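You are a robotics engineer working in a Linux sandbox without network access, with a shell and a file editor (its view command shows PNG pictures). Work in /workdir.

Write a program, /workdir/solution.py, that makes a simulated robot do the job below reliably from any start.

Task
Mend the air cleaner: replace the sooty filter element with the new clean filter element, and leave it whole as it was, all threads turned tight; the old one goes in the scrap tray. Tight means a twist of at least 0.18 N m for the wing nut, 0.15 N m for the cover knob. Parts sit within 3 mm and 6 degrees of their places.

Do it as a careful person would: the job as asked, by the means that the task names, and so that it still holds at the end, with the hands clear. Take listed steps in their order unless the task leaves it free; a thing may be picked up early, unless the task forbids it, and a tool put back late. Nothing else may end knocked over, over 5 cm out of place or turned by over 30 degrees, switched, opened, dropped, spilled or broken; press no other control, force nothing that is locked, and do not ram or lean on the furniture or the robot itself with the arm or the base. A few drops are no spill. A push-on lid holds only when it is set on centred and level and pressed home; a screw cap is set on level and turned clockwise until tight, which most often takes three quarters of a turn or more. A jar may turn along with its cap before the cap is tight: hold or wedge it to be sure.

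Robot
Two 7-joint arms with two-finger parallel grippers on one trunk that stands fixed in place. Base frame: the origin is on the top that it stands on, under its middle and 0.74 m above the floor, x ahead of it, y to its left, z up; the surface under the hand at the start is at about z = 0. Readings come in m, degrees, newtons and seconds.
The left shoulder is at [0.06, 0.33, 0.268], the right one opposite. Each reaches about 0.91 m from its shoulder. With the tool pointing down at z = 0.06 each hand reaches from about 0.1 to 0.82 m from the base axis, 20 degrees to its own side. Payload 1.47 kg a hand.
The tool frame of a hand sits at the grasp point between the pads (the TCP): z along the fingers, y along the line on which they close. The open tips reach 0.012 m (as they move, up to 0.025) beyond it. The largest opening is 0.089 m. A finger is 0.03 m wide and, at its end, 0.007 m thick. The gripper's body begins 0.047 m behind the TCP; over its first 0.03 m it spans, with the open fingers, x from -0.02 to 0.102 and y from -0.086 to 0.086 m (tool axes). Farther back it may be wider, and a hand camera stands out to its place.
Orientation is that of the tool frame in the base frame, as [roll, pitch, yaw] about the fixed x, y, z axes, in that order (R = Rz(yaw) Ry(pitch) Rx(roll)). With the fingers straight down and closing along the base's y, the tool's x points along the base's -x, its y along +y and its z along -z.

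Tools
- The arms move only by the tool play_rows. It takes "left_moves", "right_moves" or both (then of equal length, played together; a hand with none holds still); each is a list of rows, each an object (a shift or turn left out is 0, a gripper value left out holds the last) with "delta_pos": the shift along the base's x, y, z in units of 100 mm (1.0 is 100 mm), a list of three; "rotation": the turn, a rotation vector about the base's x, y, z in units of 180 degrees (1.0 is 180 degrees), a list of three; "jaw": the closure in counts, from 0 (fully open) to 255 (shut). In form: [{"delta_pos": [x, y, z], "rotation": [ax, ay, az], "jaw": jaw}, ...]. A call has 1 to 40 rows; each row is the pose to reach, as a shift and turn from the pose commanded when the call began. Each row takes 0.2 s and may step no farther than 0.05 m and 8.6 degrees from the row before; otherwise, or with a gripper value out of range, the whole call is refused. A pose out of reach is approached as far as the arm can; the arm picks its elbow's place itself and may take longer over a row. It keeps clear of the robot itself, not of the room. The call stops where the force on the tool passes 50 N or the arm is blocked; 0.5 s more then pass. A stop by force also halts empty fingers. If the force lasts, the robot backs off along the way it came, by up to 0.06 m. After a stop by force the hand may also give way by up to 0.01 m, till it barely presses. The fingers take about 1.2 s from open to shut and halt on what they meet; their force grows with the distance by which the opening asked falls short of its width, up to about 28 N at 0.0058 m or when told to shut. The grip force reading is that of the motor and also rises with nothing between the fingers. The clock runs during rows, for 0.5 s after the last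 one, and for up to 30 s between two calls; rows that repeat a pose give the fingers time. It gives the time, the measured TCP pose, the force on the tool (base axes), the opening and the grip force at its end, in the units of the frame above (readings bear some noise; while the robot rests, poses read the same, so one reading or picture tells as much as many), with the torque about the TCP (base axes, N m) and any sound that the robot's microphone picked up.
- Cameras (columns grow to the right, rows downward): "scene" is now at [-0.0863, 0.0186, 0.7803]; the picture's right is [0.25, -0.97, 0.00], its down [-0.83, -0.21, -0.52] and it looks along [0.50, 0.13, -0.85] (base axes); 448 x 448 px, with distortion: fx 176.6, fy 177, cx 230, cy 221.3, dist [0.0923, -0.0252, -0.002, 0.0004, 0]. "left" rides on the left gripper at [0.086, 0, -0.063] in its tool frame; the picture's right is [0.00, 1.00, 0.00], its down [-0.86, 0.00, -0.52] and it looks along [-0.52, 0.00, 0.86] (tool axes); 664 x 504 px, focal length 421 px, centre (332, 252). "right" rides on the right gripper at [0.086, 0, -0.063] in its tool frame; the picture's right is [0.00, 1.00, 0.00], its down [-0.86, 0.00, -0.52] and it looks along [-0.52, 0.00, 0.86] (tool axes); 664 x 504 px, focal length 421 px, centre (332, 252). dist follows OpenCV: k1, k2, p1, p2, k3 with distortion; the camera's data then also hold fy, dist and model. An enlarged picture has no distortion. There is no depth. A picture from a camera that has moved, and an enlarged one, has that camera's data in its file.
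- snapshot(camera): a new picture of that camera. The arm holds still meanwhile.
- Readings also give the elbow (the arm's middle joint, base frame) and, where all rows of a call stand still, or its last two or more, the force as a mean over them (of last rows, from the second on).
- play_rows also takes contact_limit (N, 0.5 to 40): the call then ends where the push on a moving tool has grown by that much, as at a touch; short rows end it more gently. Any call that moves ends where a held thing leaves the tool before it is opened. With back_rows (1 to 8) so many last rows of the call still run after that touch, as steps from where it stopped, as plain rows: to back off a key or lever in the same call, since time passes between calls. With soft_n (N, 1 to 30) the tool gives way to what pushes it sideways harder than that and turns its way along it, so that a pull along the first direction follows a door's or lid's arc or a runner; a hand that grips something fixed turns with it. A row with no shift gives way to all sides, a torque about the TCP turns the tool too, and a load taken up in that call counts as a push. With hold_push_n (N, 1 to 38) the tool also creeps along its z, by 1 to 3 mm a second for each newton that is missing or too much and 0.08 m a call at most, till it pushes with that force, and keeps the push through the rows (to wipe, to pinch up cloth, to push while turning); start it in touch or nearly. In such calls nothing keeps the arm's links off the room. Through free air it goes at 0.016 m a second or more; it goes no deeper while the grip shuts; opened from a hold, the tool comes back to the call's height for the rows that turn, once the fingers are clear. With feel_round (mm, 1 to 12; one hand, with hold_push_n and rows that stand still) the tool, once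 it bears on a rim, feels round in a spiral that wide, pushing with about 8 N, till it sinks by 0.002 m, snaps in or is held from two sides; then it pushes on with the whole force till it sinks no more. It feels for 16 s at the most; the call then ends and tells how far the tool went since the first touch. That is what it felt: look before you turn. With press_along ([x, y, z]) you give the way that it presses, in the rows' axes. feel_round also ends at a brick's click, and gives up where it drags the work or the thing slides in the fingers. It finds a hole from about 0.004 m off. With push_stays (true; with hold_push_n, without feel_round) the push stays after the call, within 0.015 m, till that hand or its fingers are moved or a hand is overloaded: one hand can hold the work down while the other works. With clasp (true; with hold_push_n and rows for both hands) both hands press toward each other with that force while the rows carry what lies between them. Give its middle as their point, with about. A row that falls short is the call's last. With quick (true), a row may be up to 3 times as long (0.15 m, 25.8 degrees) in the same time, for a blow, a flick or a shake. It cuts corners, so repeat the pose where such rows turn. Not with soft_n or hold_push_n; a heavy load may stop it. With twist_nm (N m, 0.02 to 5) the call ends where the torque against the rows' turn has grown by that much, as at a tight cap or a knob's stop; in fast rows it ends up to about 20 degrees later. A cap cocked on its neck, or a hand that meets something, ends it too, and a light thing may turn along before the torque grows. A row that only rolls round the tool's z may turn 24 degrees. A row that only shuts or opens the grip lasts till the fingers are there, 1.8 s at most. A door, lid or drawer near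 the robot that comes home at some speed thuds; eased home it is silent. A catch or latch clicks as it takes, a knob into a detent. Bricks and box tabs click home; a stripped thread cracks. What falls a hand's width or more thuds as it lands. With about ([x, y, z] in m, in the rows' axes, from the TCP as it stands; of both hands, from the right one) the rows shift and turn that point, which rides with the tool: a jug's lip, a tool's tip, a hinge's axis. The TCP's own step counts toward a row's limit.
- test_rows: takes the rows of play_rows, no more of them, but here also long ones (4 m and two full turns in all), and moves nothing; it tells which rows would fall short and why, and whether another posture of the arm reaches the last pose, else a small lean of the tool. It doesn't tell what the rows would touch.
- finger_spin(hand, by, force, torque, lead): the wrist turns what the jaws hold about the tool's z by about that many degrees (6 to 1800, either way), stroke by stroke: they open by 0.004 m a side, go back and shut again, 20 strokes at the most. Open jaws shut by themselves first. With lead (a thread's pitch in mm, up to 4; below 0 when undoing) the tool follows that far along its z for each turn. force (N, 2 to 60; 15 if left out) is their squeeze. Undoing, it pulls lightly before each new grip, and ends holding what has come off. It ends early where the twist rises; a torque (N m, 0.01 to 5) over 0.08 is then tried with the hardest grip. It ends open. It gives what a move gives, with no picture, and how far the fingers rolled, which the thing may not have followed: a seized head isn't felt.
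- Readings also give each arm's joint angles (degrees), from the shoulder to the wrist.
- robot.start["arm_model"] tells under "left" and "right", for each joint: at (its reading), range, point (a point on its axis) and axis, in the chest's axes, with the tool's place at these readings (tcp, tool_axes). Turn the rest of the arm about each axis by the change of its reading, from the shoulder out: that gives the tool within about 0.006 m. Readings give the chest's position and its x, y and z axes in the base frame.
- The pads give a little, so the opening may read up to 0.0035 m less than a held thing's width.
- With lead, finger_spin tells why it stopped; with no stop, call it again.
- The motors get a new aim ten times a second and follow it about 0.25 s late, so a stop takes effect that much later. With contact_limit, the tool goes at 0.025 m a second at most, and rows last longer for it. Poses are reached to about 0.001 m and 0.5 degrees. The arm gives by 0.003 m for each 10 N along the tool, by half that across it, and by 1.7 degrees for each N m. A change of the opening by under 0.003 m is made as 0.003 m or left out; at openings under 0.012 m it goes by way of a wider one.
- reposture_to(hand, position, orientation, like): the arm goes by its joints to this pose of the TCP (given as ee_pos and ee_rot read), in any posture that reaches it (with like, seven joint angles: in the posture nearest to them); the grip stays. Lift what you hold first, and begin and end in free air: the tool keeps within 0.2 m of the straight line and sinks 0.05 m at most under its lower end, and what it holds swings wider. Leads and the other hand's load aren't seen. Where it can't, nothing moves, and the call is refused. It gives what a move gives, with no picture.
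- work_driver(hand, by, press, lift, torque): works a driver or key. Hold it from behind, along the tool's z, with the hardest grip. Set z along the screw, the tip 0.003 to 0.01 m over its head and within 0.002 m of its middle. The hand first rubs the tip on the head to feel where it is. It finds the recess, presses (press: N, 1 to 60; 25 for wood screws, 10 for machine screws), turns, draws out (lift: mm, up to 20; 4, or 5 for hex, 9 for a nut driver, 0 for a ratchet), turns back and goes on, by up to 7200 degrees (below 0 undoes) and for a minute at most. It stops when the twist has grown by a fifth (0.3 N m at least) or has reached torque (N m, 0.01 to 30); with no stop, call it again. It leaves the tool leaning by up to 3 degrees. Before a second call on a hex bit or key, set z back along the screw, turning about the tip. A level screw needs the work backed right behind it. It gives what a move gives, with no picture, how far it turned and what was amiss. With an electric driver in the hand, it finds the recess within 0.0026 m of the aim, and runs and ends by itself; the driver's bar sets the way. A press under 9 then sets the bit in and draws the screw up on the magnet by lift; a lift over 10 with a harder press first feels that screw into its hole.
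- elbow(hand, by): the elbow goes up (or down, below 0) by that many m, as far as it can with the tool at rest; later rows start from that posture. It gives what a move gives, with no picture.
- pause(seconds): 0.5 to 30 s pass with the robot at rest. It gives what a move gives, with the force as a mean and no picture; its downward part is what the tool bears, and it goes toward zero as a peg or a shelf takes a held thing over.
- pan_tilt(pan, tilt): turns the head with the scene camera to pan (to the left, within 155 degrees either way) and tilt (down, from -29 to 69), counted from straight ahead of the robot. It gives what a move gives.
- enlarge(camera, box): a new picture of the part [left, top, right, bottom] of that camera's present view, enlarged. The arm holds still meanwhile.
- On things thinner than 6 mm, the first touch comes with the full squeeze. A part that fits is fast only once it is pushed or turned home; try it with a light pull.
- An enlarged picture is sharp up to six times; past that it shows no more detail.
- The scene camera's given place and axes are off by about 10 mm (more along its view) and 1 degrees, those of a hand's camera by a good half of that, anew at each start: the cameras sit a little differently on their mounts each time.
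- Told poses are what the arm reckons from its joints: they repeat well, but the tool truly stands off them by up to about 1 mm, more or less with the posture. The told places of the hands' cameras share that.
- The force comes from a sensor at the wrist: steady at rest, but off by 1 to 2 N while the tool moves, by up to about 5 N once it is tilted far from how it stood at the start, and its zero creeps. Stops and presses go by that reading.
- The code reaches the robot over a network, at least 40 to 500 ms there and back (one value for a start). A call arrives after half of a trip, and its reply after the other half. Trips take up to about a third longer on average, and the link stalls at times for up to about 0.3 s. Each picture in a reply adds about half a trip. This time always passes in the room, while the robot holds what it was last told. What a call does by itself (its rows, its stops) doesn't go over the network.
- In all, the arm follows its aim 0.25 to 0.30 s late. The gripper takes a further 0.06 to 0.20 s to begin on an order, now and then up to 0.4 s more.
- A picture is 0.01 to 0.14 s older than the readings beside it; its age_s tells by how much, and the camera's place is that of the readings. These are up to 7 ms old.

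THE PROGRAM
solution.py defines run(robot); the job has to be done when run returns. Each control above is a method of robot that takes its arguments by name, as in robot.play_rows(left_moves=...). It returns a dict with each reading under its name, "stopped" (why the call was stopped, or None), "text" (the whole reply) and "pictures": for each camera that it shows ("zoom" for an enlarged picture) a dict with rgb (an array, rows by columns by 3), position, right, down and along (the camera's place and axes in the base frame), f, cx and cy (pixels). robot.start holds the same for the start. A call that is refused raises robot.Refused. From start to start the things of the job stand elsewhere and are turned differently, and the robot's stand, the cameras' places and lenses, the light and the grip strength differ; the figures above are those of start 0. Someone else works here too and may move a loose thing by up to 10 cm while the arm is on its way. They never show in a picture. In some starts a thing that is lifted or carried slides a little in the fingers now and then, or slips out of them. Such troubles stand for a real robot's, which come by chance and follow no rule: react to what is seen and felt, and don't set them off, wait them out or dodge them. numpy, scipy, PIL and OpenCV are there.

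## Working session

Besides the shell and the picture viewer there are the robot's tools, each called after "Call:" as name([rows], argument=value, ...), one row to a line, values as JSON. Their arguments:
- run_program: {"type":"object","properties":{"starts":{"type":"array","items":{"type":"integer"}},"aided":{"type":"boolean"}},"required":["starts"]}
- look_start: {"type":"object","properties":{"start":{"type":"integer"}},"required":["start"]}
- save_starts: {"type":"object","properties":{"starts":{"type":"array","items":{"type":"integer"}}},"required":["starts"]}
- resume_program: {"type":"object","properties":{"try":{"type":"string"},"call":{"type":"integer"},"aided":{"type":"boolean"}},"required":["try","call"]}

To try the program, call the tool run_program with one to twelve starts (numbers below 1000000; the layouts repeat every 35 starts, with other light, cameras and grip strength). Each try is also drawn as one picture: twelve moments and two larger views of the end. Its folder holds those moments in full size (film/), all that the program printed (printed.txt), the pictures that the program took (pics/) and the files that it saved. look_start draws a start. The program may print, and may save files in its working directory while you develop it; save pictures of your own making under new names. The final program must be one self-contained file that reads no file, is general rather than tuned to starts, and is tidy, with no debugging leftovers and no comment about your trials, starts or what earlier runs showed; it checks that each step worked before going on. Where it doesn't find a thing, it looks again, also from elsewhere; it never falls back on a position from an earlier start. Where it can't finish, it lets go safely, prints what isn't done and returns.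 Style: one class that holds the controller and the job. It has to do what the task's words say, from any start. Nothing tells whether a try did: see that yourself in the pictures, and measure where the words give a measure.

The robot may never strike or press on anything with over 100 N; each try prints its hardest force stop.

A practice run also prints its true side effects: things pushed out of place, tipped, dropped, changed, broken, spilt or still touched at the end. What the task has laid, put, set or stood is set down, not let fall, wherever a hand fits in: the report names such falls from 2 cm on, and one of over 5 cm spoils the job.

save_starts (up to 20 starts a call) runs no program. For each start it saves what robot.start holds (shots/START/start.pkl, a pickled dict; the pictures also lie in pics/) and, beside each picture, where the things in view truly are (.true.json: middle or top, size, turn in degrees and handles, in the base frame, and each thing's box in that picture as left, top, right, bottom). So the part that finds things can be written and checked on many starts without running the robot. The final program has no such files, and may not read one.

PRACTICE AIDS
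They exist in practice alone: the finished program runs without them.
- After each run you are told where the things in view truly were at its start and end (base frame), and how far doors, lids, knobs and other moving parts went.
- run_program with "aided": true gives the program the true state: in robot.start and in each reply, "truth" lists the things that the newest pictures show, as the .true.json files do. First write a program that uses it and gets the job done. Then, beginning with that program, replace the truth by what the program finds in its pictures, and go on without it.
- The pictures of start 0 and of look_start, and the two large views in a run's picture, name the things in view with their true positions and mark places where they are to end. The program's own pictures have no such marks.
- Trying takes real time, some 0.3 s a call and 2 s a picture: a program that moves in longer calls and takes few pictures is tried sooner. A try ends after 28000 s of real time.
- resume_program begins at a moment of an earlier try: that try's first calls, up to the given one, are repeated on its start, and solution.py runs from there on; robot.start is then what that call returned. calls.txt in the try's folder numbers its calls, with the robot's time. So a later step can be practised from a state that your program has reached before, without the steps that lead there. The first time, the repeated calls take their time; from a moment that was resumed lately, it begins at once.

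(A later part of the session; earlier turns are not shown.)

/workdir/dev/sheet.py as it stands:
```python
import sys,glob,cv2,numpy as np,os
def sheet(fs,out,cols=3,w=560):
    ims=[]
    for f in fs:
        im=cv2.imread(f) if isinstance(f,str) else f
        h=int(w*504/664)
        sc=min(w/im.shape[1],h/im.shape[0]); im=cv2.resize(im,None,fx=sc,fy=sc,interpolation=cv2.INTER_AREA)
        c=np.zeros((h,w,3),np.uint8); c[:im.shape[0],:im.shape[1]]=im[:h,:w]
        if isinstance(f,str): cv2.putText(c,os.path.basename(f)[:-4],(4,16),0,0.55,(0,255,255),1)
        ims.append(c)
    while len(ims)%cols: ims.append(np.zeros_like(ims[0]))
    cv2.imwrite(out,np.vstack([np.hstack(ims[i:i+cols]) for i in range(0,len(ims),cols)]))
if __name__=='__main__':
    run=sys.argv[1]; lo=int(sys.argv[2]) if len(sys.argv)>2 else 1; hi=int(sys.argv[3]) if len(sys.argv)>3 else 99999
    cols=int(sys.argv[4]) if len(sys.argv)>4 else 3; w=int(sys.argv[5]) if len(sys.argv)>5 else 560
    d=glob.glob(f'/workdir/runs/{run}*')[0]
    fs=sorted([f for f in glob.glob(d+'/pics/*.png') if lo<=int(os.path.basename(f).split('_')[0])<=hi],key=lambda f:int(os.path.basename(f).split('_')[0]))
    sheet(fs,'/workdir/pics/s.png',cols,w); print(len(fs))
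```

```bash
cd /workdir; cat src/40_survey.py src/60_taking.py
```

```text
    # ------------------------------------------------------------------ survey

    def mirrored(self, hand, stations):
        return np.array([self.plumb(x, SIDE[hand] * y, z, SIDE[hand] * yaw) for x, y, z, yaw in stations])

    def resting(self, hand):
        return hand in self.rests and np.abs(self.posture(hand) - self.rests[hand]).max() < 0.02

    def rest(self, hand):
        """Park an arm at its own side."""
        if not self.resting(hand) and self.swing_to(hand, self.mirrored(hand, RESTS), RESTING):
            self.rests[hand] = self.posture(hand)

    def glance_back(self, hand):
        """Turn the wrist alone till the camera looks at the table between the arms."""
        station, posture = self.station(hand), self.posture(hand)
        yaw = np.degrees(np.arctan2(station[1] / 2, station[0] - 0.1))
        posture[6] = self.wrap(posture[6] - np.radians(yaw - station[3]), 2 * np.pi)
        self.reposture(hand, self.plumb(*station[:3], yaw), posture)
        return self.look(hand)

    def outlooks(self, stations):
        """Look at the table from these stations with each hand in turn."""
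        views = []
        for hand in SIDE:
            self.rest(self.other(hand))
            for station in self.mirrored(hand, stations):
                if self.swing_to(hand, [station]):
                    views.append(self.look(hand))
        return views

    def take_stock(self, views, names):
        """Search the views anew for these things; tell whether all of them were found."""
        self.things.clear()
        for name in names:
            facing = self.things.get("cleaner") if name == "leaflet" else None
            pose, score = self.search(name, views, facing=facing)
            if score > PARTS[name]["score"]:
                self.things[name] = pose
        return len(self.things) == len(names)

    def survey(self):
        """Find what stands on the table. The arms swing only once the tall things are known."""
        views = [self.view_of(hand, self.robot.start["pictures"][hand]) for hand in SIDE]
        views += [self.glance_back(hand) for hand in SIDE]
        self.take_stock(views, ("cleaner", "leaflet"))
        for hand in sorted(SIDE, key=lambda hand: -SIDE[hand] * self.station(hand)[1]):
            self.rest(hand)
            views.append(self.look(hand))
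        for stations in OUTLOOKS:
            views += self.outlooks(stations)
            if self.take_stock(views, ("cleaner", "leaflet", "tray", "new element")):
                break
        for name in ("cleaner", "tray", "new element"):
            if name not in self.things:
                raise RuntimeError(f"the {name} was not found")
        self.bare = self.bare_table(views)

    def find(self, hand, name):
        """Look for a thing that isn't where it was: first round about, then all over the table."""
        last = self.things.pop(name)
        x, y = last[:2, 3]
        views, area = [], (x - 0.2, y - 0.2, x + 0.2, y + 0.2)
        for stage in range(2 + len(OUTLOOKS)):
            if stage < 2:
                views += self.look_from_above(hand, last, 0.26, views)
            elif not self.loads[hand]:
                views += self.outlooks(OUTLOOKS[stage - 2])
                area = WORK_AREA
            if views:
                pose, score = self.search(name, views, area)
                if score > PARTS[name]["score"]:
                    self.things[name] = pose
                    return
        raise RuntimeError(f"the {name} is not to be found")

    def look_from_above(self, hand, pose, height, earlier, aside=0.0):
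        """A view of a place, if the hand can get one, from another side than the earlier ones."""
        options, prices = [], []
        for yaw, back, rise in itertools.product(range(0, 360, 30), (0.03, 0.12), (0, 0.08)):
            x, y, _ = pose[:3, 3] + self.apply(self.frame(yaw=yaw), (back, aside, 0))
            apart = [abs(self.wrap(yaw - self.yaw_of(view["tool"]))) for view in earlier]
            options.append([self.plumb(x, y, height + rise, yaw)])
            prices.append(30 * (back + rise) + 0.15 * (120 - min([120, *apart])))
        return [] if self.approach(hand, options, prices=prices) is None else [self.look(hand)]

    # ------------------------------------------------------------------ calibration

    def mounted(self):
        """The parts on the cleaner with their poses."""
        return [(name, self.things["cleaner"] @ pose) for name, pose in self.stack.items()]

    def calibrate(self, hand):
        """Learn how a camera truly sits on its hand, from views of the cleaner from three sides."""
        self.set_jaws(hand, OPEN)
        views = []
        for height, aside in ((0.32, 0.07), (0.32, -0.07), (0.24, 0.0)):
            views += self.look_from_above(hand, self.things["cleaner"], height, views, aside)
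        group = [("cleaner", np.eye(4))]
        group += [(name, pose) for name, pose in self.stack.items() if name == "cover"]
        for reach in ((0.025, 0.025, 0.014, 16, 1.5, 1.5), (0.003, 0.003, 0.003, 1, 0.6, 0.6)):
            sightings = []
            for view in views:
                pose, merit = self.measure([view], group, self.things["cleaner"], reach,
                                           self.mounted())
                if merit > 0.4:
                    points, normals = self.shown_edges(view, self.free_range(view, ("cleaner",)),
                                                       group, pose, self.mounted())
                    sightings.append((view, points, normals,
                                      self.project(view, self.apply(pose, points))))
            if len(sightings) < 2:
                raise RuntimeError(f"the {hand} camera gets no clear views of the cleaner")
            self.fit_mount(hand, sightings)

    def fit_mount(self, hand, sightings):
        """The camera's mount and the cleaner's pose that explain all sightings best."""
        cleaner = self.things["cleaner"]
        spread = np.array([0.008, 0.008, 0.008, 0.7, 0.7, 0.7, 0.03, 0.03, 20])

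        def unpack(numbers):
            x, y, yaw = numbers[6:] * spread[6:]
            return self.frame(*numbers[:6] * spread[:6]), cleaner @ self.frame(x, y, 0, yaw)

        def errors(numbers):
            mount, pose = unpack(numbers)
            misses = [(self.project(view, self.apply(pose, points), view["told"] @ mount) - pixels)
                      * normals for view, points, normals, pixels in sightings]
            return np.append(np.concatenate(misses).sum(axis=1) / 2, numbers)

        numbers = least_squares(errors, np.ones(9) / 2, diff_step=0.02).x
        self.mounts[hand], self.things["cleaner"] = unpack(numbers)

    def take_turn(self, hand):
        """Give one arm the room, and have its camera calibrated."""
        self.rest(self.other(hand))
        if self.resting(hand):
            self.swing_to(hand, self.mirrored(hand, STANDBY))
        if hand not in self.mounts:
            self.calibrate(hand)

    # ------------------------------------------------------------------ room on the table

    @staticmethod
    def grid():
        return [np.arange(WORK_AREA[k], WORK_AREA[k + 2], CELL) for k in (0, 1)]

    def cells(self):
        return np.stack([*np.meshgrid(*self.grid()), np.zeros_like(self.bare)], axis=-1)

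    def bare_table(self, views):
        """How surely the views show bare wood in each cell; 0.4 where they show nothing."""
        return self.layer(views, [self.free_range(view) for view in views], "wood", *self.grid(), 0)

    def note_table(self, view):
        self.bare = np.clip(self.bare + 1.2 * (self.bare_table([view]) - 0.4), 0, 1)

    def shun(self, pose):
        """Set nothing down at this place any more."""
        self.bare[np.linalg.norm(self.cells()[..., :2] - pose[:2, 3], axis=-1) < 0.04] = 0

    def leeway(self, name):
        """For each cell, how much room would be left round a part that is set down there."""
        cells = self.cells()
        bare = cv2.medianBlur(self.bare.astype(np.float32), 3) > 0.6
        room = CELL * (cv2.distanceTransform(bare.astype(np.uint8), cv2.DIST_L2, 5) - 0.5)
        for other, pose in self.things.items():
            length, breadth, _ = PARTS[other]["size"]
            spare = 0.035 if other == "new element" else 0.01
            room = np.minimum(room, self.box_distance(cells, (pose, (length / 2, breadth / 2, 1), spare)))
        return room - PARTS[name]["size"][0] / 2

    def spots(self, hands, name):
        """Free places for a part within easy reach of these hands, with their prices, best first."""
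        cells, leeway = self.cells(), self.leeway(name)
        prices = 12 * np.linalg.norm(cells - self.things["cleaner"][:3, 3], axis=-1)
        prices += 150 * np.maximum(0, 0.045 - leeway)
        prices[leeway < 0.012] = np.inf
        for hand in hands:
            reach = np.linalg.norm(cells[..., :2] - self.arms[hand]["points"][1, :2], axis=-1)
            prices += 60 * np.maximum(0, np.abs(reach - 0.42) - 0.15)
            prices[np.abs(reach - 0.42) > 0.23] = np.inf
        spots = []
        while len(spots) < 24 and np.isfinite(prices.min()):
            best = np.unravel_index(prices.argmin(), prices.shape)
            spots.append((cells[best], prices[best]))
            prices[np.linalg.norm(cells - cells[best], axis=-1) < 0.055] = np.inf
        return spots

    # ------------------------------------------------------------------ taking parts

    def upright(self, pose, z=0.0):
        return self.frame(*pose[:2, 3], z, self.yaw_of(pose))

    def place_of(self, name):
        return self.things["cleaner"] @ self.stack[name] if name in self.stack else self.things[name]

    def station_at(self, tool):
        return self.numbers_of(tool @ self.frame(roll=180))[:5]

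    def grip(self, name, yaw=0.0, lean=0.0):
        """The tool's pose in the frame of a part that it takes with this turn and lean."""
        part = PARTS[name]
        height = part["grip"] - PADS + 0.013 * abs(np.sin(np.radians(lean)))
        pads = self.frame(part.get("slack", 0) * lean / 60, 0, height, 0, lean, 180)
        return self.frame(yaw=yaw) @ pads @ self.frame(z=-PADS)

    def grasp_paths(self, name, pose, leans=UPRIGHT, on_cleaner=False):
        """For each way to take a part, the stations that the hand has to pass, and its grip."""
        threaded = on_cleaner and "twist" in PARTS[name]
        yaws = np.arange(0, 360, 15) - self.yaw_of(pose) if threaded else PARTS[name]["yaws"]
        grips = [self.grip(name, yaw, lean) for yaw, lean in itertools.product(yaws, leans)]
        low = np.array([self.station_at(self.upright(pose, pose[2, 3]) @ grip) for grip in grips])
        high = low + UP * (CLEAR_Z - pose[2, 3] if on_cleaner else 0.08)
        stops = (high, low, low + HALF_TURN, high + HALF_TURN) if threaded else (high, low)
        return np.stack(stops, axis=1), grips

    def grip_price(self, name, grip):
        """An upright grip is best, and so is the one with which the part came off the cleaner."""
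        _, _, _, yaw, lean = self.station_at(grip)
        change = abs(self.wrap(yaw - self.grasps.get(name, yaw)))
        return abs(lean) / 12 + (0 if change < 1 else 4 if change > 179 else 30)

    def effort(self, hand, paths, name, ignore):
        """How awkward the best of these paths is for an arm; infinite if it can follow none."""
        choices = self.best_postures(hand, paths, self.hand_balls(PARTS[name]["opening"]), ignore,
                                     other_posture=self.rests.get(self.other(hand)))
        return choices[0][2] if choices else np.inf

    def effort_to_take(self, hand, name, leans=UPRIGHT):
        on_cleaner = name in self.stack
        paths, _ = self.grasp_paths(name, self.place_of(name), leans, on_cleaner)
        return self.effort(hand, paths, name, ("cleaner",) if on_cleaner else (name,))

    def sight_cleaner(self, view):
        """Measure the cleaner anew, since the arm's reckoning varies a little with its posture."""
        pose, merit = self.measure([view], [("cleaner", np.eye(4))], self.things["cleaner"],
                                   (0.003, 0.003, 0.002, 0.6, 0, 0), self.mounted() + view["held"])
        if merit > 0.5:
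            self.things["cleaner"] = self.upright(pose)

    def sight_on_cleaner(self, view, name):
        """Measure the uppermost part on the cleaner; tell whether it shows about at its seat."""
        self.sight_cleaner(view)
        others = [(other, pose) for other, pose in self.mounted() if other != name]
        threaded = "twist" in PARTS[name]
        reach = ((0.0005, 0.0005, 0.005, PARTS[name]["period"] / 2, 0, 0) if threaded
                 else (0.004, 0.004, 0.005, 8, 3, 3))
        pose, merit = self.measure([view], [(name, np.eye(4))], self.place_of(name), reach, others,
                                   ("cleaner",))
        if merit > SURE:
            self.stack[name] = np.linalg.inv(self.things["cleaner"]) @ pose
        return merit > SURE

    def sight_on_table(self, view, name, around=()):
        """Measure a thing that stands on the table; tell whether it shows about where expected."""
        turn = PARTS[name]["period"] / 2 if "twist" in PARTS[name] else 20
        around = view["held"] + [(other, self.things[other]) for other in around]
        pose, merit = self.measure([view], [(name, np.eye(4))], self.things[name],
                                   (0.016, 0.016, 0.0015, turn, 0, 0), around)
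        if merit > SURE:
            self.things[name] = self.upright(pose, self.things[name][2, 3])
        return merit > SURE

    def line_up(self, hand, name, leans):
        """Bring the open hand over a part and look. Returns the path and the grip, or two None."""
        opening, on_cleaner = PARTS[name]["opening"], name in self.stack
        blind = []
        for _ in range(4):
            paths, grips = self.grasp_paths(name, self.place_of(name), leans, on_cleaner)
            prices = np.array([self.grip_price(name, grip) for grip in grips])
            for yaw in blind:
                prices += 10 * (np.abs(self.wrap(paths[:, 0, 3] - yaw)) < 50)
            k = self.approach(hand, paths, opening, ("cleaner",) if on_cleaner else (name,), prices)
            if k is None:
                break
            self.set_jaws(hand, opening)
            view, here = self.look(hand), self.station(hand)
            if on_cleaner and not self.sight_on_cleaner(view, name):
                blind.append(here[3])
            elif not on_cleaner and not self.sight_on_table(view, name):
                self.find(hand, name)
            else:
                paths, grips = self.grasp_paths(name, self.place_of(name), leans, on_cleaner)
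                turns = np.abs(self.wrap(paths[:, 0, 3:] - here[3:])).sum(axis=1)
                k = turns.argmin()
                if turns[k] < 10 and np.linalg.norm(paths[k, 0, :2] - here[:2]) < 0.012:
                    return paths[k], grips[k]
        return None, None

    def take(self, hand, name, leans):
        """Grasp a part and lift it, off its thread if it has one; tell whether the hand has it."""
        part, on_cleaner = PARTS[name], name in self.stack
        path, grip = self.line_up(hand, name, leans)
        if path is None:
            return False
        self.move(hand, path[0])
        self.move_to_height(hand, max(path[1, 2] + 0.045, 0.215 * on_cleaner))
        taken = self.move(hand, path[1], step=0.005, contact_limit=6)
        if taken and on_cleaner and "twist" in part:
            taken, grip = self.unscrew(hand, name), self.grip(name)
        elif taken:
            self.set_jaws(hand, part.get("closed", 0.0))
            taken = self.feels(hand, name)
        if not taken:
            self.set_jaws(hand, part["opening"])
            self.move_to_height(hand, path[0, 2])
            return False
        if on_cleaner and "twist" not in part:
            self.grasps[name] = self.yaw_of(grip)
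        self.loads[hand] = name, np.linalg.inv(grip)
        (self.stack if on_cleaner else self.things).pop(name)
        self.move_to_height(hand, path[0, 2], step=0.01)
        return self.holds(hand)

    def feels(self, hand, name):
        """Whether the jaws press on something as broad as this part; in doubt, they feel twice."""
        for _ in range(2):
            if (-0.008 < self.width(hand) - PARTS[name]["span"] < 0.005
                    and self.state[hand + "_grip_force"] > 0.6):
                return True
            self.call("pause", seconds=0.5)
        return False

    def holds(self, hand):
        """Whether the jaws still hold their load; a lost one is taken to lie under the hand."""
        name, held = self.loads[hand]
        if self.feels(hand, name):
            return True
        self.loads[hand] = None
        self.things[name] = self.upright(self.tool(hand) @ held)
        return False

    def askew(self, hand):
        """Whether the load sits otherwise in the jaws than it does in a plain upright grip."""
        x, y, z, _, lean = self.station_for(hand, np.eye(4))
        return np.linalg.norm([x, y, z - PARTS[self.loads[hand][0]]["grip"]]) > 0.006 or abs(lean) > 8

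    def sight_load(self, hand, view):
        """Measure how the load sits in the jaws, which may squeeze it flatter."""
        (name, held), flip = self.loads[hand], self.frame(roll=180)
        squeeze = np.diag([1, self.width(hand) / PARTS[name]["span"] if "closed" in PARTS[name] else 1, 1, 1])
        pose, merit = self.measure([view], [(name, squeeze @ flip @ held)], view["tool"] @ flip,
                                   (0.008, 0.0015, 0.008, PARTS[name].get("play", 3), 12, 0))
        if merit > SURE:
            self.loads[hand] = name, np.linalg.inv(view["tool"]) @ pose @ flip @ held
            view["held"] = [(name, pose @ flip @ held)]

    def carry(self, hand, paths, ignore=(), prices=0.0):
        """Take the load to the start of one of the paths and see how it sits in the jaws there.
        Returns the path's number and the view, or two None."""
        k = self.approach(hand, paths, ignore=ignore, prices=prices)
        if k is None or not self.holds(hand):
            return None, None
        view = self.look(hand)
        self.sight_load(hand, view)
        return k, view
```

```bash
cd /workdir; cat src/65_placing.py src/70_fitting.py src/80_job.py src/90_run.py; cat dev/plan.py
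```

```text
    # ------------------------------------------------------------------ setting parts down

    def station_for(self, hand, pose):
        """The station at which the load has this pose."""
        return self.station_at(pose @ np.linalg.inv(self.loads[hand][1]))

    def lower(self, hand, z, guarded):
        """Sink till the load touches, which is expected at height z. Returns how much higher it
        did; the last stretch is gone with a light touch."""
        sinking = self.station(hand)[2] < z + guarded or self.move_to_height(hand, z + guarded)
        if sinking and self.move_to_height(hand, z + 0.006, step=0.004, contact_limit=4):
            self.move_to_height(hand, z - 0.005, step=0.002, contact_limit=3)
        return self.station(hand)[2] - z

    def let_go(self, hand, height):
        """Open the jaws and rise to a height, with the hand upright again if it leant but little."""
        self.set_jaws(hand, PARTS[self.loads[hand][0]]["opening"])
        self.loads[hand] = None
        x, y, z, yaw, lean = self.station(hand)
        self.move_to_height(hand, z + 0.025, step=0.015)
        self.move(hand, [x, y, height, yaw, lean * (abs(lean) > 10)])

    def set_down(self, hand, pose):
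        """Stand the load on the table or in the tray, at a pose under the hand, and check it."""
        name, goal, hover = self.loads[hand][0], self.station_for(hand, pose), self.station(hand)[2]
        self.move(hand, [*goal[:2], hover, *goal[3:]])
        short = self.lower(hand, goal[2], 0.035)
        if not self.holds(hand):
            return False
        if short > 0.008:
            self.move_to_height(hand, hover)
            self.shun(pose)
            return False
        self.let_go(hand, goal[2] + 0.08)
        self.things[name] = pose
        return True

    def drop_paths(self, grip, poses):
        """The paths on which a hand looks at these places, and then sets a part down there."""
        low = np.array([self.station_at(pose @ grip) for pose in poses])
        return np.stack([low + 0.21 * UP, low], axis=1)

    def set_aside(self, hand, heir=None):
        """Set the load down on bare table, where the heir, if there is one, can take it upright."""
        name, held = self.loads[hand]
        spots = self.spots({hand, heir or hand}, name)
        for first in range(0, len(spots), 6):
            offers = [(self.frame(*spot, yaw), price)
                      for spot, price in spots[first:first + 6] for yaw in range(0, 360, 45)]
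            if heir:
                offers = self.within_reach(heir, name, offers)
            if not offers:
                continue
            poses, prices = zip(*offers)
            k, view = self.carry(hand, self.drop_paths(np.linalg.inv(held), poses), prices=prices)
            if not self.loads[hand]:
                return False
            if view:
                self.note_table(view)
                nearest = np.linalg.norm(self.cells() - poses[k][:3, 3], axis=-1).argmin()
                return (self.leeway(name).flat[nearest] > 0.004 and self.set_down(hand, poses[k])
                        and self.sight_on_table(self.look(hand), name))
        return False

    def within_reach(self, hand, name, offers):
        """Those of the offered poses at which a hand could take a part, priced by its effort."""
        paths = [self.grasp_paths(name, pose)[0] for pose, _ in offers]
        choices = self.best_postures(hand, np.concatenate(paths),
                                     self.hand_balls(PARTS[name]["opening"]), height=SAFE_Z,
                                     other_posture=self.rests.get(self.other(hand)))
        efforts = {k // len(paths[0]): cost for k, _, cost in reversed(choices)}
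        return [(offers[k][0], offers[k][1] + cost) for k, cost in efforts.items()]

    def tray_poses(self):
        return [self.things["tray"] @ self.frame(x, y, TRAY_FLOOR + 0.0008 * abs(tilt), yaw + flip, tilt)
                for x, y, yaw, tilt in IN_TRAY for flip in (0, 180)]

    def scrap(self, hand):
        """Stand the load in the scrap tray, and check that it is in there."""
        (name, held), before = self.loads[hand], self.things["tray"]
        prices = np.repeat(np.abs(IN_TRAY) @ (60, 60, 0.05, 0.3), 2)
        k, view = self.carry(hand, self.drop_paths(np.linalg.inv(held), self.tray_poses()),
                             ("tray",), prices)
        if view is None:
            return False
        if not self.sight_on_table(view, "tray"):
            self.find(hand, "tray")
            return False
        if (abs(self.wrap(self.yaw_of(self.things["tray"]) - self.yaw_of(before))) > 25
                or not self.set_down(hand, self.tray_poses()[k])):
            return False
        self.things[name] = self.upright(self.things[name], TRAY_FLOOR)
        view = self.look(hand)
        if not self.sight_on_table(view, "tray", [name]):
            self.find(hand, "tray")
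        x, y, _ = self.apply(np.linalg.inv(self.things["tray"]), self.things[name][:3, 3])
        return abs(x) < 0.04 and abs(y) < 0.04 and self.sight_on_table(view, name, ["tray"])

    # ------------------------------------------------------------------ fitting parts

    def seat_of(self, name, yaw):
        """Where a part belongs on the cleaner; the sleeve has to follow the element."""
        below = self.stack.get("new element", np.eye(4)) if name == "sleeve" else np.eye(4)
        return self.things["cleaner"] @ self.upright(below, PARTS[name]["seat"]) @ self.frame(yaw=yaw)

    def seated(self, name):
        """Whether a part on the cleaner was last seen at its seat."""
        x, y, z, yaw, pitch, roll = self.numbers_of(self.stack[name])
        turn = 0.0 if "twist" in PARTS[name] else self.wrap(yaw, 180)
        return (np.linalg.norm([x, y, z - PARTS[name]["seat"]]) < 0.0027
                and np.linalg.norm([turn, pitch, roll]) < 4.5)

    def fit(self, hand):
        """Put the load on the cleaner, screw it tight if it has a thread, and check how it sits."""
        name = self.loads[hand][0]
        part, threaded = PARTS[name], "twist" in PARTS[name]
        if self.askew(hand):
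            self.set_aside(hand, hand)
            return False
        yaws = range(0, 360, 15) if threaded else (0, 180)
        low = np.array([self.station_for(hand, self.seat_of(name, yaw)) for yaw in yaws])
        high = low + UP * (CLEAR_Z - part["seat"])
        stops = (high, low, low - HALF_TURN, high - HALF_TURN) if threaded else (high, low)
        prices = (0, 8) if name in self.grasps else 0
        k, view = self.carry(hand, np.stack(stops, axis=1), ("cleaner",), prices)
        if view is None or self.askew(hand):
            return False
        self.sight_cleaner(view)
        seat = self.seat_of(name, yaws[k])
        if threaded:
            seat = seat @ self.frame(yaw=low[k, 3] - self.station_for(hand, seat)[3])
        goal = self.station_for(hand, seat)
        self.move(hand, [*goal[:2], high[k, 2], *goal[3:]])
        short = self.lower(hand, goal[2] + 0.0045 * threaded, 0.183 - part["seat"])
        if not self.holds(hand):
            return False
        if short > 0.003 or threaded and not self.screw_on(hand, name, seat):
            self.move_to_height(hand, high[k, 2], step=0.01)
            return False
        self.let_go(hand, CLEAR_Z + 0.02)
        self.stack[name] = np.linalg.inv(self.things["cleaner"]) @ seat
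        return self.sight_on_cleaner(self.look(hand), name) and self.seated(name)

    # ------------------------------------------------------------------ threads

    def roll(self, hand, turn, lead=0.0, **options):
        """Turn the hand about the upright through its grasp point, following a thread."""
        here = self.plumb(*self.station(hand)[:4])
        goal = here + self.plumb(0, 0, lead * turn / 360, turn)
        return self.play(hand, self.line(here, goal, turn=23), **options)

    def regrip(self, hand, name, start, turn):
        """Let go of a threaded part, roll back by about this turn to start, and shut the jaws."""
        here = self.station(hand)
        centred = self.plumb(*start[:3], here[3])
        back = self.plumb(*start[:3], here[3] + turn + self.wrap(start[3] - here[3] - turn))
        self.play(hand, [PARTS[name]["opening"], *self.line(here, centred),
                         *self.line(centred, back, turn=23), 0.0])

    def on_thread(self, hand):
        """Whether what the jaws hold resists a light pull."""
        before, z = self.force(hand)[2], self.station(hand)[2]
        self.move_to_height(hand, z + 0.003)
        resists = self.force(hand)[2] < before - 2.5
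        resists = resists or not self.move_to_height(hand, z + 0.008, step=0.002, contact_limit=4)
        if resists:
            self.move_to_height(hand, z)
        return resists

    def unscrew(self, hand, name):
        """Undo a thread by half turns, till a light pull lifts the part."""
        start = self.station(hand)
        ahead = (self.yaw_of(self.place_of(name)) - start[3]) % PARTS[name]["period"]
        self.roll(hand, ahead)
        self.set_jaws(hand, 0.0)
        for count in range(25):
            self.roll(hand, 180 if count else 180 - ahead, LEAD)
            if not self.feels(hand, name):
                return False
            if not self.on_thread(hand):
                return True
            start[2] += LEAD / 2 * (count < 13)
            self.regrip(hand, name, start, -180)
        return False

    def twist(self, hand):
        return self.state[hand + "_ft_torque"][2]

    def start_thread(self, hand, seat):
        """Turn the load half round about its own axis; tell whether its thread has taken."""
        circle = np.array([self.station_for(hand, seat @ self.frame(yaw=-yaw))
                           for yaw in np.arange(0, 181, 7.5)])
        circle[:, 2] = self.station(hand)[2] - 0.0007
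        for _ in range(2):
            self.play(hand, circle)
            if self.on_thread(hand):
                return True
            self.play(hand, circle[::-1] + 0.002 * UP)
        return False

    def screw_on(self, hand, name, seat):
        """Run the load down its thread by half turns and tighten it by small ones. The twist is
        read right after each of those, since the pads creep."""
        start = self.plumb(*seat[:2, 3], seat[2, 3] + PARTS[name]["grip"] + 0.001, self.station(hand)[3])
        if not self.start_thread(hand, seat):
            return False
        idle = []
        for _ in range(24):
            self.regrip(hand, name, start, 180)
            idle.append(self.twist(hand))
            if self.roll(hand, -180, LEAD, twist_nm=0.12):
                continue
            firm = 0
            while (left := 90 + self.wrap(self.station(hand)[3] - start[3] + 90)) > 2:
                if not self.roll(hand, -min(left, 4)):
                    return False
                firm = firm + 1 if self.twist(hand) - np.median(idle) > PARTS[name]["twist"] else 0
                if firm == 2:
                    return True
        return False

    # ------------------------------------------------------------------ the job

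    def effort_to_scrap(self, hand):
        paths = self.drop_paths(self.grip("old element"), self.tray_poses())
        return self.effort(hand, paths, "old element", ("tray",))

    def choose_hand(self):
        """The arm that has the easier work at the cleaner and can do the most without help."""
        costs = {}
        for hand in SIDE:
            costs[hand] = sum(min(self.effort_to_take(hand, name), 200) for name in ("nut", "sleeve"))
            costs[hand] += min(self.effort_to_take(hand, "new element"), DETOUR)
            costs[hand] += min(self.effort_to_scrap(hand), DETOUR)
            costs[hand] += 2 * max(0, 10 - len(self.spots([hand], "cover")))
        return min(costs, key=costs.get)

    def choose_taker(self, name, hand, setbacks):
        """Which hand is to take a part that this one needs, and how it may lean."""
        efforts = {}
        for way in itertools.product((hand, self.other(hand)),
                                     [UPRIGHT] if name in self.stack else [UPRIGHT, LEANS]):
            taker, leans = way
            extra = DETOUR + (taker not in self.mounts) + 2 * (leans == LEANS) if efforts else 0
            extra += 0.7 * DETOUR * setbacks[way]
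            if extra < min(efforts.values(), default=np.inf):
                efforts[way] = self.effort_to_take(taker, name, leans) + extra
        return min(efforts, key=efforts.get)

    def transfer(self, name, hand, deliver=None):
        """Have a hand take a part and deliver it, or just see to it that it could. The other hand
        passes on what is out of its reach, and takes over if it keeps failing."""
        setbacks, failures = Counter(), 0
        for _ in range(16):
            taker = next((holder for holder in SIDE if self.loads[holder]), None)
            if taker is None:
                taker, leans = self.choose_taker(name, hand, setbacks)
                if not deliver and (taker, leans) == (hand, UPRIGHT):
                    return
                self.take_turn(taker)
                if not self.take(taker, name, leans):
                    setbacks[taker, leans] += 1
                    self.shun(self.place_of(name))
                    continue
            if deliver and taker == hand and deliver(hand):
                return
            if self.loads[taker]:
                failures += 1
                hand = hand if failures % 4 else self.other(hand)
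                if taker != hand or not deliver or failures % 4 == 2:
                    self.set_aside(taker, hand)
                    setbacks.clear()
        raise RuntimeError(f"the {name} could not be moved to its place")

    def mend(self):
        self.survey()
        for hand in SIDE:
            self.rest(hand)
        hand = self.choose_hand()
        for name in reversed(AS_FOUND[1:]):
            self.transfer(name, hand, self.set_aside)
        self.transfer("new element", hand)
        efforts = {arm: self.effort_to_scrap(arm) + DETOUR * (arm != hand) for arm in SIDE}
        self.transfer("old element", min(efforts, key=efforts.get), self.scrap)
        self.undone.remove("old element")
        for name in AS_LEFT:
            self.transfer(name, hand, self.fit)
            self.undone.remove(name)
        for hand in SIDE:
            self.rest(hand)

    def give_up(self, reason):
        """Say what isn't done, set down whatever is held and take the hands away."""
        print(f"Not finished: {reason}. Not put in place: {', '.join(self.undone) or 'nothing'}.")
        for hand in SIDE:
            with contextlib.suppress(self.robot.Refused):
                if self.loads[hand]:
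                    self.set_aside(hand)
                if self.loads[hand]:
                    height = self.station(hand)[2]
                    self.move_to_height(hand, 0.02, step=0.005, contact_limit=4)
                    self.let_go(hand, height)
                self.rest(hand)


def run(robot):
    job = AirCleanerJob(robot)
    try:
        job.mend()
    except (RuntimeError, robot.Refused) as trouble:
        job.give_up(trouble)
import sys,pickle,time,os,glob; sys.path[:0]=['/workdir','/workdir/dev']
import solution as S,mock,numpy as np,cv2
from logs import load
from logs2 import load2
np.set_printoptions(precision=3,suppress=True,linewidth=200)
T=pickle.load(open('/workdir/dev/truth.pkl','rb'))
class M(mock.Mock):
    def pause(s,seconds): s.t+=0.8; return s.reply()
    def test_rows(s,**k): return {'text':''}
    def reply(s):
        r=super().reply()
        for h in s.A: r[h+'_grip_force']=28
        return r
class J(S.AirCleanerJob):
    verbose=False; mingap=1; notes=[]
    def survey(self):
        s=self.s; f=f'/workdir/dev/cache/{s}.pkl'
        if not os.path.exists(f):
            runs=sorted(glob.glob(f'/workdir/runs/02[2-9]_start{s}/log.pkl'))
            L=load2(runs[0].split('/')[3]) if runs else load(T[s]['run']); keep=dict(self.state)
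            V=[self.view_of(h,self.robot.start['pictures'][h]) for h in S.SIDE]
            for e in L: self.state.update(e['state']); V.append(self.view_of(e['hand'],e['pic']))
            self.take_stock(V,("cleaner", "leaflet", "tray", "new element")); self.state=keep
            pickle.dump((self.things,self.bare_table(V)),open(f,'wb'))
        self.things,self.bare=pickle.load(open(f,'rb'))
        for n in ('cleaner','new element'):
            t=T[s].get({'cleaner':'filter cover','new element':'clean filter element'}[n]); self.things[n]=self.frame(*t['centre'][:2],0,t['yaw'])
        for hand in sorted(S.SIDE, key=lambda hand: -S.SIDE[hand] * self.station(hand)[1]): self.rest(hand)
    def look(self,hand): self.aim[hand]=self.tool(hand); return {'tool':self.tool(hand),'held':[]}
    def measure(self,views,group,pose,*a,**k): return pose,0.9
    def note_table(self,v): pass
    def calibrate(self,hand):
        V=[]
        for height, aside in ((0.32, 0.07), (0.32, -0.07), (0.24, 0.0)): V+=self.look_from_above(hand, self.things["cleaner"], height, V, aside)
        self.notes.append('cal %s %s'%(hand[0],[(round(self.yaw_of(v['tool'])),float(round(v['tool'][2,3],2))) for v in V])); self.mounts[hand]=np.eye(4)
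    def set_jaws(self,hand,w):
        r=super().set_jaws(hand,w)
        if w<self.span+1e-4: self.robot.w[hand]=self.span; self.state[hand+'_width']=r=self.span
        return r
    def take(self,hand,name,leans):
        self.span=S.PARTS[name]['span']; r=super().take(hand,name,leans); self.notes.append(('' if r else '!!')+hand[0]+':'+name[:3]+('/%.0f'%self.station(hand)[4] if len(leans)>1 else '')); return r
    def unscrew(self,hand,name):
        st=self.station(hand)
        for i in range(2): self.roll(hand,180); self.regrip(hand,name,st,-180)
        self.roll(hand,180); self.set_jaws(hand,0); return True
    def screw_on(self,hand,name,seat):
        st=self.station(hand)
        for i in range(2): self.roll(hand,-180); self.regrip(hand,name,st,180)
        self.roll(hand,-90); self.set_jaws(hand,0); return True
    def lower(self,hand,z,g): self.move_to_height(hand,z); return 0
    def approach(self,hand,options,width=None,ignore=(),prices=0.0):
        k=super().approach(hand,options,width,ignore,prices)
        if k is None: self.notes.append('NONE')
        else:
            tb=self.hand_balls(self.width(hand) if width is None else width,self.loads[hand]); o=np.array(options[k],float); o[:,3]+=self.station(hand)[3]-o[0,3]
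            _,g,_=self.rehearse(hand,self.posture(hand)[None],o[None],tb,ignore)
            if g[0]<0.012: self.notes.append('(gap %.0f)'%(g[0]*1000))
        return k
    def set_down(self,hand,pose):
        self.placed.append((self.loads[hand][0],pose)); return super().set_down(hand,pose)
def draw(j,s):
    im=cv2.cvtColor((j.bare*200).astype('u1'),cv2.COLOR_GRAY2BGR); im=cv2.resize(im,None,fx=4,fy=4,interpolation=cv2.INTER_NEAREST)
    def px(p): return ((p[...,:2]-S.WORK_AREA[:2])*400+2).astype(np.int32)
    for n,p in j.first+j.placed:
        l,b,_=S.PARTS[n]['size']; c=j.apply(p,np.array([[1,1,0],[1,-1,0],[-1,-1,0],[-1,1,0]])*[l/2,b/2,0]); cv2.polylines(im,[px(c)],True,(0,0,255) if (n,p) in [] or any(p is q for _,q in j.placed) else (255,128,0),1); cv2.putText(im,n[:2],tuple(px(p[:3,3]).tolist()),0,0.35,(0,160,0),1)
    for y in (0.33,-0.33): cv2.circle(im,tuple(px(np.array([0.06,y])).tolist()),20,(255,0,255),1)
    im=np.ascontiguousarray(np.rot90(im[::-1],1)); cv2.putText(im,str(s),(5,25),0,0.8,(0,255,255),2); return im
if __name__=='__main__':
    os.makedirs('/workdir/dev/cache',exist_ok=True)
    for s in (map(int,sys.argv[1:]) if sys.argv[1:] else range(35)):
        r=M(s); j=J(r); j.s=s; j.notes=[]; j.placed=[]; t=time.time(); j.span=0
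        sv=j.survey
        def survey(): sv(); j.first=list(j.things.items())
        j.survey=survey
        try: j.mend()
        except RuntimeError as e: j.notes.append('GAVE UP '+str(e))
        print(s,'cpu %.0f t %.0f rep %d'%(time.time()-t,r.t,r.nrep),*j.notes,flush=True); cv2.imwrite(f'/workdir/dev/cache/{s}.png',draw(j,s))
```

```bash
cd /workdir; cat dev/ed.py dev/d_log.py dev/d_full.py dev/mkres.py dev/logs2.py dev/build.sh; ls runs | tail -12; nproc; free -g
```

```text
def sub(f,a,b):
    f='/workdir/src/'+f if '/' not in f else f
    s=open(f).read(); assert s.count(a)==1,(f,a,s.count(a)); open(f,'w').write(s.replace(a,b))

import sys,pickle,time
np.set_printoptions(precision=4,suppress=True,linewidth=200)
TRUE={'cleaner':'filter cover','leaflet':'air cleaner leaflet','tray':'scrap tray','new element':'clean filter element','old element':'sooty filter element','sleeve':'foam sleeve','plate':'filter plate','nut':'wing nut','cover':'filter cover','knob':'cover knob'}
T0=time.time()
class Dev(AirCleanerJob):
    ncall=0; truth={}; fresh={}; nview=0
    def say(self,*a): print('[%d %.0f %.0f]'%(self.ncall,self.state['time'],time.time()-T0),*a)
    def call(self,control,**a):
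        t=time.time()
        try: rep=super().call(control,**a)
        except self.robot.Refused as e:
            self.say('   REFUSED',control,e); raise
        self.ncall+=1
        if rep.get('truth'):
            self.fresh={t['name']:t for t in rep['truth'] if 'centre' in t}; self.truth.update(self.fresh)
        if control=='snapshot':
            p=dict(rep['pictures'][a['camera']]); p['rgb']=cv2.imencode('.jpg',p['rgb'],[cv2.IMWRITE_JPEG_QUALITY,98,cv2.IMWRITE_JPEG_SAMPLING_FACTOR,cv2.IMWRITE_JPEG_SAMPLING_FACTOR_444])[1].tobytes()
            self.nview+=1
            with open('log.pkl','ab') as f: pickle.dump(dict(n=self.ncall,hand=a['camera'],pic=p,state={k:v for k,v in self.state.items() if k not in('pictures','arm_model')},truth=rep.get('truth'),mem=self.memory()),f)
            self.say('   look',self.nview-1,a['camera'],self.station(a['camera']))
        elif control=='test_rows': self.say('   test',rep['text'][:200])
        elif control!='pause':
            h=a.get('hand') or ('left' if 'left_moves' in a else 'right')
            extra=[l for l in rep['text'].split('\n') if not l.startswith(('left_','right_','time','chest','head')) and 'joints allow' not in l and l.strip()]
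            self.say('  ',control[:4],h[0],len(a.get(h+'_moves',())),{k:v for k,v in a.items() if k not in('hand','left_moves','right_moves','position','orientation','like')} or '',np.array([*self.state[h+'_ee_pos'],self.state[h+'_ee_rot'][2]]),'w',self.width(h),self.state[h+'_grip_force'],'F',self.force(h),'Tz',self.state[h+'_ft_torque'][2],'q',np.round(self.state[h+'_joint angles']).astype(int),(' | '.join(extra))[:260])
        return rep
    def memory(self): return {k:getattr(self,k) for k in('lenses','mounts','wood','bare','things','stack','loads','grasps','rests','aim','hand') if hasattr(self,k)}
    def off(self,name,pose):
        t=self.fresh.get(TRUE[name]) or self.truth.get(TRUE[name])
        if not t: return ''
        c=self.apply(pose,(0,0,t['size'][2]/2))
        return 'err %s %s%s'%(np.round([*(c[:2]-t['centre'][:2])*1000,(pose[2,3]-t['foot_top_z'][0])*1000*(name!='cleaner'),self.wrap(self.yaw_of(pose)-t['yaw'],PARTS[name]['period'])],1),'tilt %s'%t['tilt'] if t['tilt'] else '','' if TRUE[name] in self.fresh else '(old)')
    def search(self,name,views,*a,**k):
        t=time.time(); pose,sc=super().search(name,views,*a,**k); self.say('search',name,len(views),self.numbers_of(pose)[:4],'%.2f'%sc,self.off(name,pose),'%.1fs'%(time.time()-t)); return pose,sc
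    def measure(self,views,group,pose,reach,*a,**k):
        t=time.time(); p,m=super().measure(views,group,pose,reach,*a,**k); d=self.numbers_of(np.linalg.inv(pose)@p)
        self.say('measure',group[0][0],'shift',np.round([*d[:3]*1000,*d[3:]],1),'merit %.2f'%m,self.off(group[0][0],p@group[0][1]),'%.1fs'%(time.time()-t)); return p,m
    def approach(self,hand,options,*a,**k):
        t=time.time(); r=super().approach(hand,options,*a,**k); self.say('approach',hand,len(options),'->',r,'%.1fs'%(time.time()-t)); return r
def run(robot):
    sys.stdout=open('out.txt','w',buffering=1)
    j=Dev(robot)
    try: j.mend(); print('DONE')
    except RuntimeError as e: print('GAVE UP',e); j.give_up(e)
    except Exception:
        import traceback; traceback.print_exc(file=sys.stdout)
"""mkres.py RUN LOOK -> dev/d_mem.py, prints the call to resume from"""
import sys,pickle,base64,zlib,re,glob; sys.path[:0]=['/workdir','/workdir/dev']
from logs2 import load2
run,n=sys.argv[1],int(sys.argv[2]); L=load2(run); e=L[n]; s=int(run.split('start')[1])
try: base=pickle.load(open(f'/workdir/runs/{run}/base.pkl','rb'))
except FileNotFoundError:
    st=pickle.load(open(f'/workdir/shots/{s}/start.pkl','rb')); base={k:st[k] for k in('arm_model','chest axes','chest position')}
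blob=base64.b64encode(zlib.compress(pickle.dumps(dict(mem=e['mem'],base=base,n=e['n']-1)))).decode()
open('/workdir/dev/d_mem.py','w').write('''
import base64,zlib
RES=pickle.loads(zlib.decompress(base64.b64decode(%r)))
def resumed(robot):
    sys.stdout=open('out.txt','w',buffering=1)
    robot.start.update(RES['base']); j=Dev(robot); j.__dict__.update(RES['mem']); j.ncall=RES['n']; j.aim={h:j.tool(h) for h in SIDE}; return j
'''%blob)
print('resume',run,'at call',e['n']-1,'hand',e['hand'],'loads',{h:l and l[0] for h,l in e['mem']['loads'].items()},'stack',list(e['mem']['stack']),'things',list(e['mem']['things']))
import pickle,numpy as np,cv2,glob
def load2(run):
    L=[]; f=open(glob.glob(f'/workdir/runs/{run}/log.pkl')[0],'rb')
    while True:
        try: e=pickle.load(f)
        except EOFError: return L
        e['pic']['rgb']=cv2.imdecode(np.frombuffer(e['pic']['rgb'],'u1'),1); L.append(e)
#!/bin/bash
cat /workdir/src/[0-8]*.py "$@" > /workdir/solution.py
022_start8
022_start9
023_start22
023_start27
023_start33
023_start7
024_start33
025_start35
025_start57
026_start35
027_start39
027_start69
2
               total        used        free      shared  buff/cache   available
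Mem:               3           0           3           0           0           3
Swap:              0           0           0
```

```bash
cd /workdir; python3 dev/views.py 027_69 25 26 27 28 29 30; cat dev/views.py
```

```text
"""views.py RUN look... : sheet of logged looks"""
import sys; sys.path.insert(0,'/workdir/dev')
from logs2 import load2
from sheet import sheet
import cv2
ims=[]; cache={}
for a in sys.argv[1:]:
    if '_' in a: L=cache.setdefault(a,load2(a.replace('_','_start'))); continue
    e=L[int(a)]; im=e['pic']['rgb'][...,::-1].copy(); cv2.putText(im,'%s call %d'%(a,e['n']),(5,22),0,0.7,(0,255,255),2); ims.append(im)
sheet(ims,'/workdir/pics/s.png',min(3,len(ims)),600)
```

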